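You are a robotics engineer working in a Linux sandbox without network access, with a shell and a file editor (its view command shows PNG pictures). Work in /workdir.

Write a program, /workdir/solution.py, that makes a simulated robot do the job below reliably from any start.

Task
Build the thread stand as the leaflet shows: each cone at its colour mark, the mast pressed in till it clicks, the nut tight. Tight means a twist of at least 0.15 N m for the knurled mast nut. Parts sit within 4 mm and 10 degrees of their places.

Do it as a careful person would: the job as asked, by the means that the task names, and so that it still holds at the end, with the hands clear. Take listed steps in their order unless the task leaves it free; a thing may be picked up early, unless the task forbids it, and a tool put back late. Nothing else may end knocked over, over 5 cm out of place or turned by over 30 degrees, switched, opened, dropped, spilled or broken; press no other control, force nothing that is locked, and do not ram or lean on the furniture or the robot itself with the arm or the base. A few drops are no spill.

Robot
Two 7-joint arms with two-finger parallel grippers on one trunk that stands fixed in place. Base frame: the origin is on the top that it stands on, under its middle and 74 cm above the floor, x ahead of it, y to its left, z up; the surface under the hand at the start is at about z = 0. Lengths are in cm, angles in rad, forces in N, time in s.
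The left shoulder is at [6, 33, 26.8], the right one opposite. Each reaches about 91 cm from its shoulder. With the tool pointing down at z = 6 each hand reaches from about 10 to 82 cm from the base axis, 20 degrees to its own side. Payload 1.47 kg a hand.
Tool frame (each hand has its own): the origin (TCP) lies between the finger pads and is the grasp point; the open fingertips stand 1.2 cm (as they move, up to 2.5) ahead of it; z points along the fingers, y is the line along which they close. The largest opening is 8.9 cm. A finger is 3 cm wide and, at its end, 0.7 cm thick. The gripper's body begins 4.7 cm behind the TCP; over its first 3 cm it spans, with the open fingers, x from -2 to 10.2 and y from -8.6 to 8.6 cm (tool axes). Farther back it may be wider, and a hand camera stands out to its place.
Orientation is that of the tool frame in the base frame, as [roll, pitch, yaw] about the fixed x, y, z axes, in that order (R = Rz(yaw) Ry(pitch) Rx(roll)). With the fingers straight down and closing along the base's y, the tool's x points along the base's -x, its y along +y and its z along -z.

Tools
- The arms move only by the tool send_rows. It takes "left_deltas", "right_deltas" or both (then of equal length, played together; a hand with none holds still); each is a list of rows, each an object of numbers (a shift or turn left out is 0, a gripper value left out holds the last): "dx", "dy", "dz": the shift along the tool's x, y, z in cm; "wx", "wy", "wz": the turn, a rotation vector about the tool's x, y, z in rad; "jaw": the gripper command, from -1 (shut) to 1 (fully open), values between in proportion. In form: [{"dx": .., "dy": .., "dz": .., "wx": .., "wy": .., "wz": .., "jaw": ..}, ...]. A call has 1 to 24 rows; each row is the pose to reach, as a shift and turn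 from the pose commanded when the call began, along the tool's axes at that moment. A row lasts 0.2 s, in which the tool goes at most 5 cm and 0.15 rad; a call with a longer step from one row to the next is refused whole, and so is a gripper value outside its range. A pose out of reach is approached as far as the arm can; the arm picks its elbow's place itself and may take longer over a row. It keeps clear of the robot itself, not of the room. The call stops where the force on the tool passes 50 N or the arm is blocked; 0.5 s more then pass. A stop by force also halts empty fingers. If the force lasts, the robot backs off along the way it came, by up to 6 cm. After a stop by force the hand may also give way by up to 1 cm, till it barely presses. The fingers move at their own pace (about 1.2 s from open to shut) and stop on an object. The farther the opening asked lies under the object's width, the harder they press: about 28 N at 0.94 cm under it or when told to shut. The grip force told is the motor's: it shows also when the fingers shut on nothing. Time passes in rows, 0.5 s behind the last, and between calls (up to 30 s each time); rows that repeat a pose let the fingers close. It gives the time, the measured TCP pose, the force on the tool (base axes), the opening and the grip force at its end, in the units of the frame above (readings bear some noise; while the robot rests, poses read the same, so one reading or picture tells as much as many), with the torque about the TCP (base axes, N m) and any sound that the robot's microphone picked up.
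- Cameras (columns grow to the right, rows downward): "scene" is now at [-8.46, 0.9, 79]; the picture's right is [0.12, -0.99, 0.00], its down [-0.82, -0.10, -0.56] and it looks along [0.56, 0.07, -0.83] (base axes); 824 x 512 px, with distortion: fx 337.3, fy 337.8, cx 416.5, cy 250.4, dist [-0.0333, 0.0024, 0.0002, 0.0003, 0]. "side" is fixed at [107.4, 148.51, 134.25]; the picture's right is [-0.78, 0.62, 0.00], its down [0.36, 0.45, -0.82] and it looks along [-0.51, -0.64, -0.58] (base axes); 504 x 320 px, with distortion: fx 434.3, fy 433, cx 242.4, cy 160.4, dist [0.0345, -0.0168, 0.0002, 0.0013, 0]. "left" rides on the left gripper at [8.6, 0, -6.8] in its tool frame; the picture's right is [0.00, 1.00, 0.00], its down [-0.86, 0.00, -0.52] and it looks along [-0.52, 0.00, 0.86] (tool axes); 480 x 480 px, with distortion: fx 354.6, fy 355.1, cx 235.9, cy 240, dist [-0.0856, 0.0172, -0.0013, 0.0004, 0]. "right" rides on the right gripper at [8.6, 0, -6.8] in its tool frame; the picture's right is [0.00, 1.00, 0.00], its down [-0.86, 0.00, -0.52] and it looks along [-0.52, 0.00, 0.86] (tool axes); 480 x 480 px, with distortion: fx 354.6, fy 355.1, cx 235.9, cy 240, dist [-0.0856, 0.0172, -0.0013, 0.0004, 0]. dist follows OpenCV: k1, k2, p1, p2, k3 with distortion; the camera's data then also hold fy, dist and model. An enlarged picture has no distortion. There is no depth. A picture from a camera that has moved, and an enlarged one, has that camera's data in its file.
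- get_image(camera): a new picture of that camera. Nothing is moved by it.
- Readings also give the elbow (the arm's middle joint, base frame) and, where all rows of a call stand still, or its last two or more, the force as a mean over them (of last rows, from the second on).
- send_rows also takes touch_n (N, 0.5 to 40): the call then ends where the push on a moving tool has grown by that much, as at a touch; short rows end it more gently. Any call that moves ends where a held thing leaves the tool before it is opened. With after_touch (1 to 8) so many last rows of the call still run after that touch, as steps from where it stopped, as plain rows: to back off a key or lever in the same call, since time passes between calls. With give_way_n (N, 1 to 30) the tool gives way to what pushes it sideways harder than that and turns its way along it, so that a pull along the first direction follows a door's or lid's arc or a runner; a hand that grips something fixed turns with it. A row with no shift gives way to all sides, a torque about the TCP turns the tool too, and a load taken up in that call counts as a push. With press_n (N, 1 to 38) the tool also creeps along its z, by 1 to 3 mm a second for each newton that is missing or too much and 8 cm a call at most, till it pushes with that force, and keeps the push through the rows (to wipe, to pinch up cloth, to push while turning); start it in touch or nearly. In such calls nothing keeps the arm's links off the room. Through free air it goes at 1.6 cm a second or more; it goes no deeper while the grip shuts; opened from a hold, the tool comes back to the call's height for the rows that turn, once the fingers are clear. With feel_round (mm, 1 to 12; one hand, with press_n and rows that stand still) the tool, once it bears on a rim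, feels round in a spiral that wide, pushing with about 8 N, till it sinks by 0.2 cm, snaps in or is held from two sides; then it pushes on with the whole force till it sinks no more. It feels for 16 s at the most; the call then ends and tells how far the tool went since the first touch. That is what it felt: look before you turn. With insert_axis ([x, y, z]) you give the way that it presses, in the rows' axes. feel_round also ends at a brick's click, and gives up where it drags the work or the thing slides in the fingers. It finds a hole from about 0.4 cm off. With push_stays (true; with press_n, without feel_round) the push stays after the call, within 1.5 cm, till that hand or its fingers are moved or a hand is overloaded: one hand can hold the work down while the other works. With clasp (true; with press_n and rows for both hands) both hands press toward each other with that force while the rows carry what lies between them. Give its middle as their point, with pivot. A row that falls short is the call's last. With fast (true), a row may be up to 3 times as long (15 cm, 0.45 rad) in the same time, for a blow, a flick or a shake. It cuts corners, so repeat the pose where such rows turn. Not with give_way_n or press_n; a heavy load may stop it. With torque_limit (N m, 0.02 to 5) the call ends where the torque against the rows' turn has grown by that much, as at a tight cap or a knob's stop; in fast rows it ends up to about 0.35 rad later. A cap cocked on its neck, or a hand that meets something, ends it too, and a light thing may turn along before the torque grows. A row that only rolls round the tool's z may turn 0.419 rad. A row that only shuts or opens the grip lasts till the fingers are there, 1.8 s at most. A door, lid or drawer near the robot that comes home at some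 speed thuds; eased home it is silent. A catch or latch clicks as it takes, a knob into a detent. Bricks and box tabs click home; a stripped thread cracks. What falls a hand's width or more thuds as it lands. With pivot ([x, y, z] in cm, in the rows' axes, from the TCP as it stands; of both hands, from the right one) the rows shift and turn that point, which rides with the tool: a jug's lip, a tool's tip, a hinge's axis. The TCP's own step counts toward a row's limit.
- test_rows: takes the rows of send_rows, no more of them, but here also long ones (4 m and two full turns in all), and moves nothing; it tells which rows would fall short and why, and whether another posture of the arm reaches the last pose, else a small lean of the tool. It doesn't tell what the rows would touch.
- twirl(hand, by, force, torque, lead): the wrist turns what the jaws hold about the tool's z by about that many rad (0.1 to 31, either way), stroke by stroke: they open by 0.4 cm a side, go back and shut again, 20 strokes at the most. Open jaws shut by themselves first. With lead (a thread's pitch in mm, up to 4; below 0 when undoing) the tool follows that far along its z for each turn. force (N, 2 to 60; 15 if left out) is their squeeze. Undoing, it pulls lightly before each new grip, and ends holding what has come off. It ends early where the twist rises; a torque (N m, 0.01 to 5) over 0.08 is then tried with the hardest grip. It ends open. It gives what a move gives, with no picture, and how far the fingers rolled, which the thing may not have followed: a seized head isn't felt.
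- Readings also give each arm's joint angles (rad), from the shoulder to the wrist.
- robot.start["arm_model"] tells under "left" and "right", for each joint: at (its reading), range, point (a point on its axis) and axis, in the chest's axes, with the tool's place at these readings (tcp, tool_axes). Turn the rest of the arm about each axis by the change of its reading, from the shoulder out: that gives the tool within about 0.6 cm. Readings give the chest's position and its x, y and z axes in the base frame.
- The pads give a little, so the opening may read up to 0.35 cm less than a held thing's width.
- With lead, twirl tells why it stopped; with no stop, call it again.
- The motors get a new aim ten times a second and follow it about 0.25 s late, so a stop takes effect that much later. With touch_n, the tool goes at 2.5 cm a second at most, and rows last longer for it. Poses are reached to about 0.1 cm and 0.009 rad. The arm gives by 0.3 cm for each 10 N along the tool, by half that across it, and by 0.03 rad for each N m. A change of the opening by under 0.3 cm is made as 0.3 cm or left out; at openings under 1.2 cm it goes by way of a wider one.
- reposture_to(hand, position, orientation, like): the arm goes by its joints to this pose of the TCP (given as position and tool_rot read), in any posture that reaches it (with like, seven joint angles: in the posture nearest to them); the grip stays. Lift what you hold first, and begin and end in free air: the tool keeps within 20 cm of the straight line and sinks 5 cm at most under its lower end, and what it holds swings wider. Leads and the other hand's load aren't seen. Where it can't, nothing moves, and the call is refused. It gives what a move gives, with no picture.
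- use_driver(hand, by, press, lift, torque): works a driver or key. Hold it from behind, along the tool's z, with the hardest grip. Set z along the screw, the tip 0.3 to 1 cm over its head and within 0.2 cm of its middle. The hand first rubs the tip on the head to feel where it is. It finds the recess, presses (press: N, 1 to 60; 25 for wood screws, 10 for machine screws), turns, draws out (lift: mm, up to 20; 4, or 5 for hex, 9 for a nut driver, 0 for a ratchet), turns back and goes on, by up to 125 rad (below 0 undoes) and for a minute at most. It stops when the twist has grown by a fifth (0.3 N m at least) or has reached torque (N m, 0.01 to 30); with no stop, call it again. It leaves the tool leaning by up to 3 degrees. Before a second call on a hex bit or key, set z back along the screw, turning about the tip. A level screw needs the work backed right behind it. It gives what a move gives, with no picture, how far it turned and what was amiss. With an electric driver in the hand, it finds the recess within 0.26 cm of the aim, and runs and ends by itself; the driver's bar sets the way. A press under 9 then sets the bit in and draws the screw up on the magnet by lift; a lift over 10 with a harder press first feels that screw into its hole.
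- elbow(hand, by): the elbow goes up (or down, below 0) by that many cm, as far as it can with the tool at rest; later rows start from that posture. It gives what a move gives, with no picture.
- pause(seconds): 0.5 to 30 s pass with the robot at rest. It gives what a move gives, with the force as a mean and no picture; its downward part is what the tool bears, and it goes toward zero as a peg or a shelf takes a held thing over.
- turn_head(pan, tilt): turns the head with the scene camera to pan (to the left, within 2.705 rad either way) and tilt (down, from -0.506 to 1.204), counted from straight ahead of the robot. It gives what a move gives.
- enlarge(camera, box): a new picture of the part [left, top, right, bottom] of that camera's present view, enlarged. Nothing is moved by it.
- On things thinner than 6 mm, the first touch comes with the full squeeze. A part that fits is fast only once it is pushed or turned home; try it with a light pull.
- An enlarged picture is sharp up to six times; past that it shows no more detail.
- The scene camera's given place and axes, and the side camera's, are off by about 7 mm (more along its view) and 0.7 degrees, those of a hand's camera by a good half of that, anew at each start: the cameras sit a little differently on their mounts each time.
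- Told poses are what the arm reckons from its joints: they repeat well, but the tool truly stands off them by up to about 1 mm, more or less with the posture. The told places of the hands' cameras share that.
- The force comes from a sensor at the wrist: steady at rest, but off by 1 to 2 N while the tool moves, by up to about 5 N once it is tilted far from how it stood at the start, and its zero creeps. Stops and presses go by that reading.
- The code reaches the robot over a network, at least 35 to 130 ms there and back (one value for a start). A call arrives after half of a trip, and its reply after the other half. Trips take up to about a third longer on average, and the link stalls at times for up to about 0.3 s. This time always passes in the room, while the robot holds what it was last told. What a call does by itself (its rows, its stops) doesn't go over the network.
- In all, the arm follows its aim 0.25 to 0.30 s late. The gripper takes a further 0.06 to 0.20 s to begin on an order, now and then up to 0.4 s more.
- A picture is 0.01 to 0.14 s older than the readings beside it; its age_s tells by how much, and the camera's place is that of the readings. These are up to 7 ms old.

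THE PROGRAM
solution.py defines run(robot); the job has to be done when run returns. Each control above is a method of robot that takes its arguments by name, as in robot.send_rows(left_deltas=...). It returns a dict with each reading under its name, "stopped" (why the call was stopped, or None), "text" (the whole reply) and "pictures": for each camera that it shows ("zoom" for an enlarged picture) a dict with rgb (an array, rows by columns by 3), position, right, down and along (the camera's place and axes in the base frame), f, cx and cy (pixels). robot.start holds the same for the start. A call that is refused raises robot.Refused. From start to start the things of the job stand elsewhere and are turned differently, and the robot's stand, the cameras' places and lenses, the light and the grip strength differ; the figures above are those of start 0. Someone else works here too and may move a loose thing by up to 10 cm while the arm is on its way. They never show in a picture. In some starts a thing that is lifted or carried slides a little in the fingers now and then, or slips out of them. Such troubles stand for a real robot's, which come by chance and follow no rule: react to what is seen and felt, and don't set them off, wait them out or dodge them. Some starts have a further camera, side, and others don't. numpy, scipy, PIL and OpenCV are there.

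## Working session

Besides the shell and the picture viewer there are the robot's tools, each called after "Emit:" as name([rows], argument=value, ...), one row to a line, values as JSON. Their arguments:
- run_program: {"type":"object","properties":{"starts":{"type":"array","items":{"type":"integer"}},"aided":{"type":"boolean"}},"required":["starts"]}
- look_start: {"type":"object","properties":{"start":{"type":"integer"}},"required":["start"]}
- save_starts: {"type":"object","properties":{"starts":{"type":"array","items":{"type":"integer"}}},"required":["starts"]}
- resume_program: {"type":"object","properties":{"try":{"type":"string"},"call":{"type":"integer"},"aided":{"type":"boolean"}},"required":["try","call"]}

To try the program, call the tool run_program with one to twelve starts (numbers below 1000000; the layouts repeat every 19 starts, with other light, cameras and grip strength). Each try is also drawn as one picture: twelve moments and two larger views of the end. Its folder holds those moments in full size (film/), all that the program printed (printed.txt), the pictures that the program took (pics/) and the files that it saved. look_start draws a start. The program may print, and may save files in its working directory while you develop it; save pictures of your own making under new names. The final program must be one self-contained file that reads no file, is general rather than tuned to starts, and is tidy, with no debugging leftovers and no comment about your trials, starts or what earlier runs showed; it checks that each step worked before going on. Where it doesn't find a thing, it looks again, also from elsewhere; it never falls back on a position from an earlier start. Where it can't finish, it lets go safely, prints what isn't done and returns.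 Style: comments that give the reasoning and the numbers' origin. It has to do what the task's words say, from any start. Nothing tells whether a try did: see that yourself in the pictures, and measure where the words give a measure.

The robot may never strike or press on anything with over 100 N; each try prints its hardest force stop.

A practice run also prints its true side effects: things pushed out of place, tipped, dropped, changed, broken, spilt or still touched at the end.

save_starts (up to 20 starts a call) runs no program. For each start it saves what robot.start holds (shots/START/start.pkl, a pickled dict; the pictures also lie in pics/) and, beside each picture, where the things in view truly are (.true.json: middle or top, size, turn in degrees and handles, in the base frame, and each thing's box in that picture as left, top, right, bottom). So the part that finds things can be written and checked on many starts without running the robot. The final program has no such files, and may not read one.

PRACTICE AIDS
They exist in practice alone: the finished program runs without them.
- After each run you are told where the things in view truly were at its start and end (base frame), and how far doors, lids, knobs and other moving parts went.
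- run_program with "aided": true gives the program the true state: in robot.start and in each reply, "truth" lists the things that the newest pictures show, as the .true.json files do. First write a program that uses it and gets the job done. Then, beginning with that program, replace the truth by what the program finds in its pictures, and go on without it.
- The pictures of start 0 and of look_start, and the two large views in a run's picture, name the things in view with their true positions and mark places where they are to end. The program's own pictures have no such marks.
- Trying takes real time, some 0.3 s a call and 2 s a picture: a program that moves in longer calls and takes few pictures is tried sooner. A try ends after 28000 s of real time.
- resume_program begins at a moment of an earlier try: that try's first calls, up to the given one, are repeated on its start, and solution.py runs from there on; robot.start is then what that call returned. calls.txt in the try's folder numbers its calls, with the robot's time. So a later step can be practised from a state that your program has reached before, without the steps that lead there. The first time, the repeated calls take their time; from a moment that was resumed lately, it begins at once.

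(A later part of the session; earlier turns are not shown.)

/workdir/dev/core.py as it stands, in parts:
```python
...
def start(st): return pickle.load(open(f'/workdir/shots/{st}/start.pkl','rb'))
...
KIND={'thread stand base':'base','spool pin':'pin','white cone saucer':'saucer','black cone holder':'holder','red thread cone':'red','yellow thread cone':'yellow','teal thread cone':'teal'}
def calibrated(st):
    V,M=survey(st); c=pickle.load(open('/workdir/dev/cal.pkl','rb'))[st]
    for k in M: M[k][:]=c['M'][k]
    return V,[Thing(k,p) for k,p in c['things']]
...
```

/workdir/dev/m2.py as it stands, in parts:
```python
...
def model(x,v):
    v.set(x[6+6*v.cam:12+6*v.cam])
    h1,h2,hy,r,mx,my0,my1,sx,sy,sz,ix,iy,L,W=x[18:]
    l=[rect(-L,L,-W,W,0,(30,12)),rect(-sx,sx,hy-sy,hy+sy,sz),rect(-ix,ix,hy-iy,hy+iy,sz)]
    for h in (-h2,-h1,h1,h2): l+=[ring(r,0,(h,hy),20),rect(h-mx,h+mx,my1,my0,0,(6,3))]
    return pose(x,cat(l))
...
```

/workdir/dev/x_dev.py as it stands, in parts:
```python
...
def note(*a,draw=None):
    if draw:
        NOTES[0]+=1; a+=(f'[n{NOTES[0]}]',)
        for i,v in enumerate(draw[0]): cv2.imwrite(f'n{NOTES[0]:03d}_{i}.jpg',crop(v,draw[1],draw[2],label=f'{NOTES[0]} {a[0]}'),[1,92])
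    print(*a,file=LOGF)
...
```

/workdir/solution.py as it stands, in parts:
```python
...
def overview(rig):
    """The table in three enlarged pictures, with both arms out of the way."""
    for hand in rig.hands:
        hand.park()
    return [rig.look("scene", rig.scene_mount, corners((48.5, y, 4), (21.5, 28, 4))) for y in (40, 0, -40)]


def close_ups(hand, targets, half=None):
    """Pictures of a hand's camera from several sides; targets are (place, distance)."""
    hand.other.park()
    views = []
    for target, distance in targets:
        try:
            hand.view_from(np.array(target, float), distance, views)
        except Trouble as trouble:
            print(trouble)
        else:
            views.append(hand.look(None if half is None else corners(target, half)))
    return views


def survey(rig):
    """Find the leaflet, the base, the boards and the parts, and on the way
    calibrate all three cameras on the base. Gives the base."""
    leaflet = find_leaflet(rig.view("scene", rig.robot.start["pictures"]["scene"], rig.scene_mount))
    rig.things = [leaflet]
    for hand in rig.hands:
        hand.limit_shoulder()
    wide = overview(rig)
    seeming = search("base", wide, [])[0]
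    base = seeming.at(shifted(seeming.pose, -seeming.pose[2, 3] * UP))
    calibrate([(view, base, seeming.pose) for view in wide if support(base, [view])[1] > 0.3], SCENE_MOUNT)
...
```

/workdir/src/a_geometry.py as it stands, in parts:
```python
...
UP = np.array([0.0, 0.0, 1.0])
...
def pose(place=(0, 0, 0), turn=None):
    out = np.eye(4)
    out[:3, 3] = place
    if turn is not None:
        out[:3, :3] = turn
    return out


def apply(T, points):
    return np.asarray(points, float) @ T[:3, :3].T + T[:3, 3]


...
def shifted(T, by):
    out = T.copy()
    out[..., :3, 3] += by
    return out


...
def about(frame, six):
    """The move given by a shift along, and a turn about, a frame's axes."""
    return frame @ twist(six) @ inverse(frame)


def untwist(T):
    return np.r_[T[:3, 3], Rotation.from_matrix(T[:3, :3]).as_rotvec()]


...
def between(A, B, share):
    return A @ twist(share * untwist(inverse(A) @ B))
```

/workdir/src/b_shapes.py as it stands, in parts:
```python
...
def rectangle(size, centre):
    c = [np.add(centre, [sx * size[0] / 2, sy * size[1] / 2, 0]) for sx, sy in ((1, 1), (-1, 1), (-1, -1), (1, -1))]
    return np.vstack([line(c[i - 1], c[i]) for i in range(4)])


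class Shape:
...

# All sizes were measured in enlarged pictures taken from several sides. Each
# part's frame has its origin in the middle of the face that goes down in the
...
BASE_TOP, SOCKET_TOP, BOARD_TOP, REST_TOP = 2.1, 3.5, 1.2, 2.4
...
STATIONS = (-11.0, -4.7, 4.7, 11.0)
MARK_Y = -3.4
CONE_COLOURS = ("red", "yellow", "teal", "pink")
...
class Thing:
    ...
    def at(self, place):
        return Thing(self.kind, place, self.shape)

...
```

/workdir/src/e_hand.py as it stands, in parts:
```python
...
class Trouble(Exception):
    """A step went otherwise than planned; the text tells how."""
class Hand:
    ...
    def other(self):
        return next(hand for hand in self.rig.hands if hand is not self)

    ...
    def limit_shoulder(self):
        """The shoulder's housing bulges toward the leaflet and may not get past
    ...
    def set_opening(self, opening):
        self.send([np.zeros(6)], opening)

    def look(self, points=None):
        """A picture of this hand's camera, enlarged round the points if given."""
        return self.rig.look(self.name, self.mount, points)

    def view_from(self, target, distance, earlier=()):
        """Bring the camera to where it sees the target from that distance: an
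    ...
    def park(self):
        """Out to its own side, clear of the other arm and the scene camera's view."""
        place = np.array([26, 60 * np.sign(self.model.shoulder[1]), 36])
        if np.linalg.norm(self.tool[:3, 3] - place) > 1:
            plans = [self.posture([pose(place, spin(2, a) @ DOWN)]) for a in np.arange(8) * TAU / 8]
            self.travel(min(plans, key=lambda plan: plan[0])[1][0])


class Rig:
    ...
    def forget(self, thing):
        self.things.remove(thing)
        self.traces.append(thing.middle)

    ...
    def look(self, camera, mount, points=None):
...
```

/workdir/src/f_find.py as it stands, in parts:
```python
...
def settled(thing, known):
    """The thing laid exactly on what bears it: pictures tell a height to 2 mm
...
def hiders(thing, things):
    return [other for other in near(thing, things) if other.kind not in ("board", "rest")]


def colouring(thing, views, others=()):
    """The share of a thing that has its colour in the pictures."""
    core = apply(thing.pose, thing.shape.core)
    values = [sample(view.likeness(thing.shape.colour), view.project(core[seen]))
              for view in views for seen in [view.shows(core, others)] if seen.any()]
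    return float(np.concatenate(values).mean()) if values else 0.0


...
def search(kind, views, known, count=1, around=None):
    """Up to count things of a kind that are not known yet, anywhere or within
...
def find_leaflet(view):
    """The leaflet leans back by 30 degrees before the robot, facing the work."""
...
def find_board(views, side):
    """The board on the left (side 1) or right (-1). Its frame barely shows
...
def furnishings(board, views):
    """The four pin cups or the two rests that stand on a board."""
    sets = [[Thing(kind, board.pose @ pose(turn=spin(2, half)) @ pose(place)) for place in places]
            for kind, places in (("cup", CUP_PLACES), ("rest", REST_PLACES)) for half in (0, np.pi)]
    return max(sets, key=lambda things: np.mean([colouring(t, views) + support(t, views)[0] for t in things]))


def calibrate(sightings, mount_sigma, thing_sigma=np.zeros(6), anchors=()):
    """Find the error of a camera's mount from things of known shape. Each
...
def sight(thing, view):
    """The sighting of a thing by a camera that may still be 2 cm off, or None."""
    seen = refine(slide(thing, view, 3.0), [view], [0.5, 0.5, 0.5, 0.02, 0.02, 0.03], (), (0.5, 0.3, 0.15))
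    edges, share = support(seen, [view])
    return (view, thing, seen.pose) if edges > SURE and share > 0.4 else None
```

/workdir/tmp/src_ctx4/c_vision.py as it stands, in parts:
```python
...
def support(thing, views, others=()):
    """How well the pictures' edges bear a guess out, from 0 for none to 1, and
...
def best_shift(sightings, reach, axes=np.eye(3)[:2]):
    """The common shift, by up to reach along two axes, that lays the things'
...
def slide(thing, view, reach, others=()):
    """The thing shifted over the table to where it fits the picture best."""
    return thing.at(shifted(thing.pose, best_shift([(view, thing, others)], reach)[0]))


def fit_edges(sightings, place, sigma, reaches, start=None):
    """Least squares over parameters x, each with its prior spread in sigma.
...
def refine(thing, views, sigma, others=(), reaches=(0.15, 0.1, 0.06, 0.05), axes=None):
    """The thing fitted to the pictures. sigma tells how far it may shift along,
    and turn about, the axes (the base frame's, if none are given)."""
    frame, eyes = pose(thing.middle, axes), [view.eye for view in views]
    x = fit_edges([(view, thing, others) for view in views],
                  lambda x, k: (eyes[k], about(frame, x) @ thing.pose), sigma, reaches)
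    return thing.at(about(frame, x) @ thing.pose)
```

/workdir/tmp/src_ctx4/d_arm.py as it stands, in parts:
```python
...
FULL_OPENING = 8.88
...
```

```bash
cd /workdir && cat > src/h_track.py <<'E'


# ---------------------------------------------------------------------------
# Keeping track of where things are.
# ---------------------------------------------------------------------------

# Large and colourful parts come first, so that they are known when a small one
# is sought among them.
PARTS = Counter({**dict.fromkeys(CONE_COLOURS, 1), "saucer": 4, "holder": 4, "guide": 1, "mast": 1, "nut": 1, "pin": 4})
# The stated errors of the cameras' places (cm) and axes (rad).
HAND_MOUNT, SCENE_MOUNT = np.repeat([0.4, 0.008], 3), np.array([0.7, 0.7, 1.0, 0.012, 0.012, 0.012])
SWEEP = [np.array([x, y, 2.0]) for y in (0, 26, -26, 52, -52) for x in (56, 38)]      # close-ups that cover the table
SEEN = 0.42            # the edge support that confirms a thing where it is expected
IN_SIGHT = 0.25        # the share of its edges that a picture has to show to tell anything


def corners(centres, half):
    return (np.reshape(centres, (-1, 1, 3)) + np.array(list(itertools.product((-1, 1), repeat=3))) * half).reshape(-1, 3)


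def overview(rig):
    """The table in three enlarged pictures, with both arms out of the way."""
    for hand in rig.hands:
        hand.park()
    return [rig.look("scene", rig.scene_mount, corners((48.5, y, 4), (21.5, 28, 4))) for y in (40, 0, -40)]


def close_ups(hand, targets, half=None):
    """Pictures of a hand's camera from several sides; targets are (place, distance)."""
    hand.other.park()
    views = []
    for target, distance in targets:
        try:
            hand.view_from(np.array(target, float), distance, views)
        except Trouble as trouble:
            print(trouble)
        else:
            views.append(hand.look(None if half is None else corners(target, half)))
            views[-1].blockers += [hand.load] if hand.held else []
    return views


def look_around(rig, place):
    """Three close-ups of a place, by the hand of that side unless it is full."""
    hand = max(rig.hands, key=lambda hand: np.sign(hand.model.shoulder[1]) * place[1] - 25 * bool(hand.held))
    return close_ups(hand, [((place[0] + ahead, place[1], 2), distance) for ahead, distance in ((0, 38), (-5, 32), (5, 32))])


def calibrate_hand(hand, base):
    """Calibrate a hand's camera on the base, seen from five sides, which gives
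    its turn, and on its own fingers, which give its place. Gives the base's
    pose as this hand finds it, and the pictures."""
    views = close_ups(hand, [(base.middle, distance) for distance in (35, 26, 35, 26, 30)], (11, 11, 0))
    sightings = [sighting for view in views if (sighting := sight(base, view))]
    if len(sightings) < 3:
        raise Trouble(f"the {hand.name} camera doesn't see the base well enough to be calibrated")
    hand.set_opening(FULL_OPENING)
    bare = hand.look()
    bare.balls = None
    fingers = (bare, Thing("fingers", hand.tool))
    move = calibrate(sightings, HAND_MOUNT, [1.5, 1.5, 0, 0.002, 0.002, 0.05], [fingers] * 3)
    note("calibrated", hand.name, len(sightings), hand.mount * np.repeat([10, 1000], 3), apply(move, base.middle), support(fingers[1], [bare]), [round(support(base.at(move @ base.pose), [v])[0], 2) for v in views], draw=([bare], [fingers[1]], []))  #DEV
    return move @ base.pose, views


def find_base(rig, wide):
    """The base in the overview or, failing that, in close-ups across the table."""
    found = search("base", wide, [])
    for place in SWEEP:
        if found:
            return found[0].at(shifted(found[0].pose, -found[0].pose[2, 3] * UP))
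        found = search("base", look_around(rig, place)[:1], [])
    raise Trouble("the base is nowhere to be seen")


def read_marks(base, views):
    """The colour of the mark at each station."""
    def merit(x, colour):
        middle = Shape(colour, marks=[rectangle((2, 0.6), (x, MARK_Y, BASE_TOP))])
        return colouring(Thing("mark", base.pose, middle), views)

    merits = {(x, colour): merit(x, colour) for x in STATIONS for colour in CONE_COLOURS}
    return max(itertools.permutations(CONE_COLOURS), key=lambda order: sum(merits[pair] for pair in zip(STATIONS, order)))


def survey(rig):
    """Find the leaflet, the base, the boards and the parts, and on the way
    calibrate all three cameras. Gives the base and the order of its marks."""
    rig.things = []
    leaflet = find_leaflet(rig.view("scene", rig.robot.start["pictures"]["scene"], rig.scene_mount)) \
        or find_leaflet(rig.look("scene", rig.scene_mount))
    if leaflet is None:
        raise Trouble("the leaflet isn't seen, so the arms can't be kept off it")
    rig.things = [leaflet]
    for hand in rig.hands:
        hand.limit_shoulder()
    base = find_base(rig, overview(rig))
    # Each hand is placed by the base as it sees it, so a base that has been
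    # moved between their looks does no harm.
    places, on_base = zip(*(calibrate_hand(hand, base) for hand in rig.hands))
    base.pose = between(*places, 0.5)
    marks = read_marks(base, on_base[0] + on_base[1])
    wide, boards, close = overview(rig), [], []
    calibrate_scene(wide, [base])
    for side in (1, -1):
        rough = find_board(wide, side)
        close += look_around(rig, rough.middle if rough else (47, 38 * side))
        boards += filter(None, [find_board(close[-3:], side) or rough])
    calibrate_scene(wide, [base] + boards)
    rig.things += [base] + boards + [thing for board in boards for thing in furnishings(board, wide + close)]
    for kind, count in PARTS.items():
        add_parts(rig, kind, count, wide + close)
    note("survey", marks, "scene", rig.scene_mount * np.repeat([10, 1000], 3), "missing", PARTS - Counter(t.kind for t in rig.things), draw=(wide + close, rig.things[1:], []))  #DEV
    return base, marks


def add_parts(rig, kind, count, views, around=None):
    """Seek so many more parts of a kind. Pins are first sought in their cups."""
    for cup in [thing for thing in rig.things if thing.kind == "cup" and kind == "pin"]:
        pin = refine(Thing("pin", cup.pose), views, [0.1, 0.1, 0, 0.02, 0.02, 0], [cup])
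        known = any(np.linalg.norm(thing.middle - pin.middle) < 1 for thing in rig.things)
        if count and not known and support(pin, views, hiders(pin, rig.things))[0] > SEEN:
            rig.things.append(pin)
            count -= 1
    if count:
        rig.things += [settled(thing, rig.things) for thing in search(kind, views, rig.things, count, around)]


def confirmed(thing, views, things):
    """Whether the pictures show a thing at its place; None if they can't tell."""
    others = hiders(thing, things)
    edges, share = support(refine(thing, views, [0.15, 0.15, 0.05, 0.02, 0.02, 0.02], others), views, others)
    note("   confirm", thing.kind, thing.middle, "%.2f %.2f" % (edges, share))  #DEV
    return edges > SEEN if share > IN_SIGHT else None


def follow_stand(stand, views):
    """Find the stand again, up to 12 cm and 40 degrees from where it was."""
    base, guesses = stand[0], []
    view = max(views, key=lambda view: support(base, [view])[1])
    for yaw in np.arange(-0.7, 0.71, 0.05):
        turn = about(base.pose, (0, 0, 0, 0, 0, yaw))
        slid = slide(base.at(turn @ base.pose), view, 12, [thing.at(turn @ thing.pose) for thing in stand[1:]])
        guesses.append(slid.pose)
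    scored = []
    for place in guesses + [base.pose]:
        others = [thing.at(place @ inverse(base.pose) @ thing.pose) for thing in stand[1:]]
        fit = refine(base.at(place), [view], [0.3, 0.3, 0, 0, 0, 0.03], others, (0.3, 0.2, 0.1))
        scored.append((support(fit, [view], others)[0], fit.pose))
    edges, place = max(scored, key=lambda pair: pair[0])
    note("follow stand %.2f" % edges, untwist(inverse(base.pose) @ place), draw=([view], [base.at(place)], []))  #DEV
    if edges < SEEN:
        raise Trouble("the stand is not to be seen where it was, nor near there")
    return place


def restock(rig, stand, wide, needed):
    """Bring the loose parts up to date after a trouble: forget those that the
    overview no longer shows, and seek the missing ones from close by. That
    starts where the overview hints at them, goes on to where they were last
    known and, for the needed kind, ends with a sweep of the whole table."""
    for thing in [thing for thing in rig.things if thing.kind in PARTS and thing not in stand]:
        if confirmed(thing, wide, rig.things) is False:
            rig.forget(thing)

    def missing():
        return PARTS - Counter(thing.kind for thing in rig.things + [hand.held for hand in rig.hands if hand.held])

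    hints = [thing.middle for kind, count in missing().items() for thing in search(kind, wide, rig.things, count)]
    places, rig.traces = hints + rig.traces, []
    note("restock", dict(missing()), "hints", hints, "traces", places[len(hints):])  #DEV
    for number, place in enumerate(places + SWEEP):
        at_hand = sum(thing.kind == needed and thing not in stand for thing in rig.things + [hand.held for hand in rig.hands if hand.held])
        if not missing() or (number >= len(places) and (at_hand or needed not in missing())):
            return
        close = look_around(rig, place)
        for kind, count in missing().items():
            add_parts(rig, kind, count, wide + close, np.r_[place[:2], 18])
        note("  looked round", place, "still missing", dict(missing()), draw=(close, [t for t in rig.things if t.kind in PARTS], []))  #DEV


def glance(hand, thing):
    """An enlarged picture of a thing: by the hand's camera if that shows enough
    of it, else by the scene camera; None if neither does."""
    rig = hand.rig
    for camera, mount in ((hand.name, hand.mount), ("scene", rig.scene_mount)):
        view = rig.look(camera, mount, corners(apply(thing.pose, thing.shape.hull), 1.5))
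        if support(thing, [view], hiders(thing, rig.things))[1] > IN_SIGHT:
            return view
    return None


def spot(hand, part):
    """A part's pose, fitted anew to one picture. What bears the part gives the
    depth that one picture lacks."""
    things, view = hand.rig.things, glance(hand, part)
    if view is None:
        return part.pose
    others = hiders(part, things)
    seen = refine(slide(part, view, 0.8, others), [view], [0.3, 0.3, 0.05, 0.04, 0.04, 0.1], others, (0.2, 0.12, 0.08))
    seen = refine(settled(seen, things), [view], [0.3, 0.3, 0, 0, 0, 0.1], others, (0.08, 0.05))
    note("spot", part.kind, seen.middle, seen.middle - part.middle, "sup %.2f %.2f" % support(seen, [view], others), draw=([view], [seen], others))  #DEV
    if support(seen, [view], others)[0] < SEEN:
        raise Gone(part)
    return seen.pose


def height_above(part, views, things):
    """How far a part stands above its place on the stand, or None if the
    pictures don't show it there."""
    others = hiders(part, things)
    fits = [refine(part.at(shifted(part.pose, rise * UP)), views, [0.1, 0.1, 0.2, 0.02, 0.02, 0.02], others)
            for rise in (0, -0.3, 0.3, 0.6, 0.9)]
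    best = max(fits, key=lambda fit: support(fit, views, others)[0] - 0.03 * abs(fit.middle - part.middle)[2])
    note("height", part.kind, best.middle - part.middle, "sup %.2f %.2f" % support(best, views, others), draw=(views, [best], others))  #DEV
    return (best.middle - part.middle)[2] if support(best, views, others)[0] > SEEN else None


def find_slide(hand, views, others):
    """Where the load has got to, if it has slid over the pads by up to 1.5 cm
    and 20 degrees. Among equals the least slide is taken."""
    load, pads, guesses = hand.load, hand.tool @ pose(1.2 * UP), []
    for angle in np.arange(-9, 10) * 0.04:
        turned = about(pads, (0, 0, 0, 0, angle, 0)) @ load.pose
        shift, score = best_shift([(view, load.at(turned), others) for view in views], 1.5, pads[:3, [0, 2]].T)
        guesses.append((score - 0.05 * np.linalg.norm(shift) - 0.25 * abs(angle), shifted(turned, shift)))
    return max(guesses, key=lambda guess: guess[0])[1]


def gauge(hand, stand, target, entry):
    """Measure how the held part sits in the fingers, and where the base is and
    the pin or mast (target) that the part goes on. The hand's camera and the
    scene camera see them from two sides at once, so the errors of the arm and
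    of the cameras' places drop out of the distance between them. entry is the
    point where the part goes in or on; it is given back as it was found."""
    rig, load, base = hand.rig, hand.load, stand[0]
    things = [load, base] + [target] * (target is not base)
    points = np.vstack([corners(entry, 2.5)] + [apply(t.pose, t.shape.hull) for t in things if t is not base])
    views = [hand.look(points), rig.look("scene", rig.scene_mount, points)]
    others = [hiders(thing, rig.things + [load]) for thing in things]
    pads, eyes = hand.tool @ pose(1.2 * UP), [view.eye for view in views]

    # The unknowns: the load's shift and turn (0 to 5), the stand's (6 to 11),
    # the target's play in its hole (12, 13) and the scene camera's shift.
    sigma = np.r_[0.15, 0.08, 0.15, 0.02, 0.04, 0.01, 0.3, 0.3, 0.08, 0, 0, 0.01, 0.04, 0.04, 0.3, 0.3, 0.3]

    def moves(x):
        whole = about(base.pose, x[6:12])
        return about(pads, x[:6]), whole, shifted(whole, np.r_[x[12:14], 0] * (target is not base))

    def place(x, k):
        camera, i = divmod(k, len(things))
        return shifted(eyes[camera], -camera * x[14:]), moves(x)[i] @ things[i].pose

    x = np.zeros(17)
    x[6:9] = best_shift([(views[0], base, others[1])], 0.6)[0] @ base.pose[:3, :3]
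    x[14:] = best_shift([(views[1], thing.at(move @ thing.pose), hidden)
                         for thing, move, hidden in zip(things, moves(x), others)], 0.5, eyes[1][:3, :2].T)[0]
    told = views[1].told
    views[1].told = shifted(told, -x[14:])
    before = load.pose  #DEV
    load.pose = find_slide(hand, views, others[0])
    x = fit_edges([(view, thing, hidden) for view in views for thing, hidden in zip(things, others)], place, sigma,
                  (0.25, 0.15, 0.1, 0.06, 0.05), x)
    views[1].told = shifted(told, -x[14:])
    found = [thing.at(move @ thing.pose) for thing, move in zip(things, moves(x))]
    note("gauge", load.kind, "load", untwist(inverse(pads) @ found[0].pose @ inverse(before) @ pads) * np.repeat([10, 57.3], 3), "base", x[6:9] * 10, "%.2f" % np.degrees(x[11]), "play", x[12:14] * 10, "scene", x[14:] * 10, "sup", np.ravel([[support(t, [v], h) for t, h in zip(found, others)] for v in views]), draw=(views, found, [t for t in stand if t not in things]))  #DEV
    for thing, hidden in zip(found[:2], others):
        if support(thing, views, hidden)[0] < SEEN:
            raise Trouble(f"the {thing.name} is not where it should be seen")
    hand.held.pose = inverse(hand.tool) @ found[0].pose
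    return found[1].pose, apply(moves(x)[2], entry)
E
grep -n "calibrate_scene" src/*.py
```

```text
src/h_track.py:104:    calibrate_scene(wide, [base])
src/h_track.py:109:    calibrate_scene(wide, [base] + boards)
```

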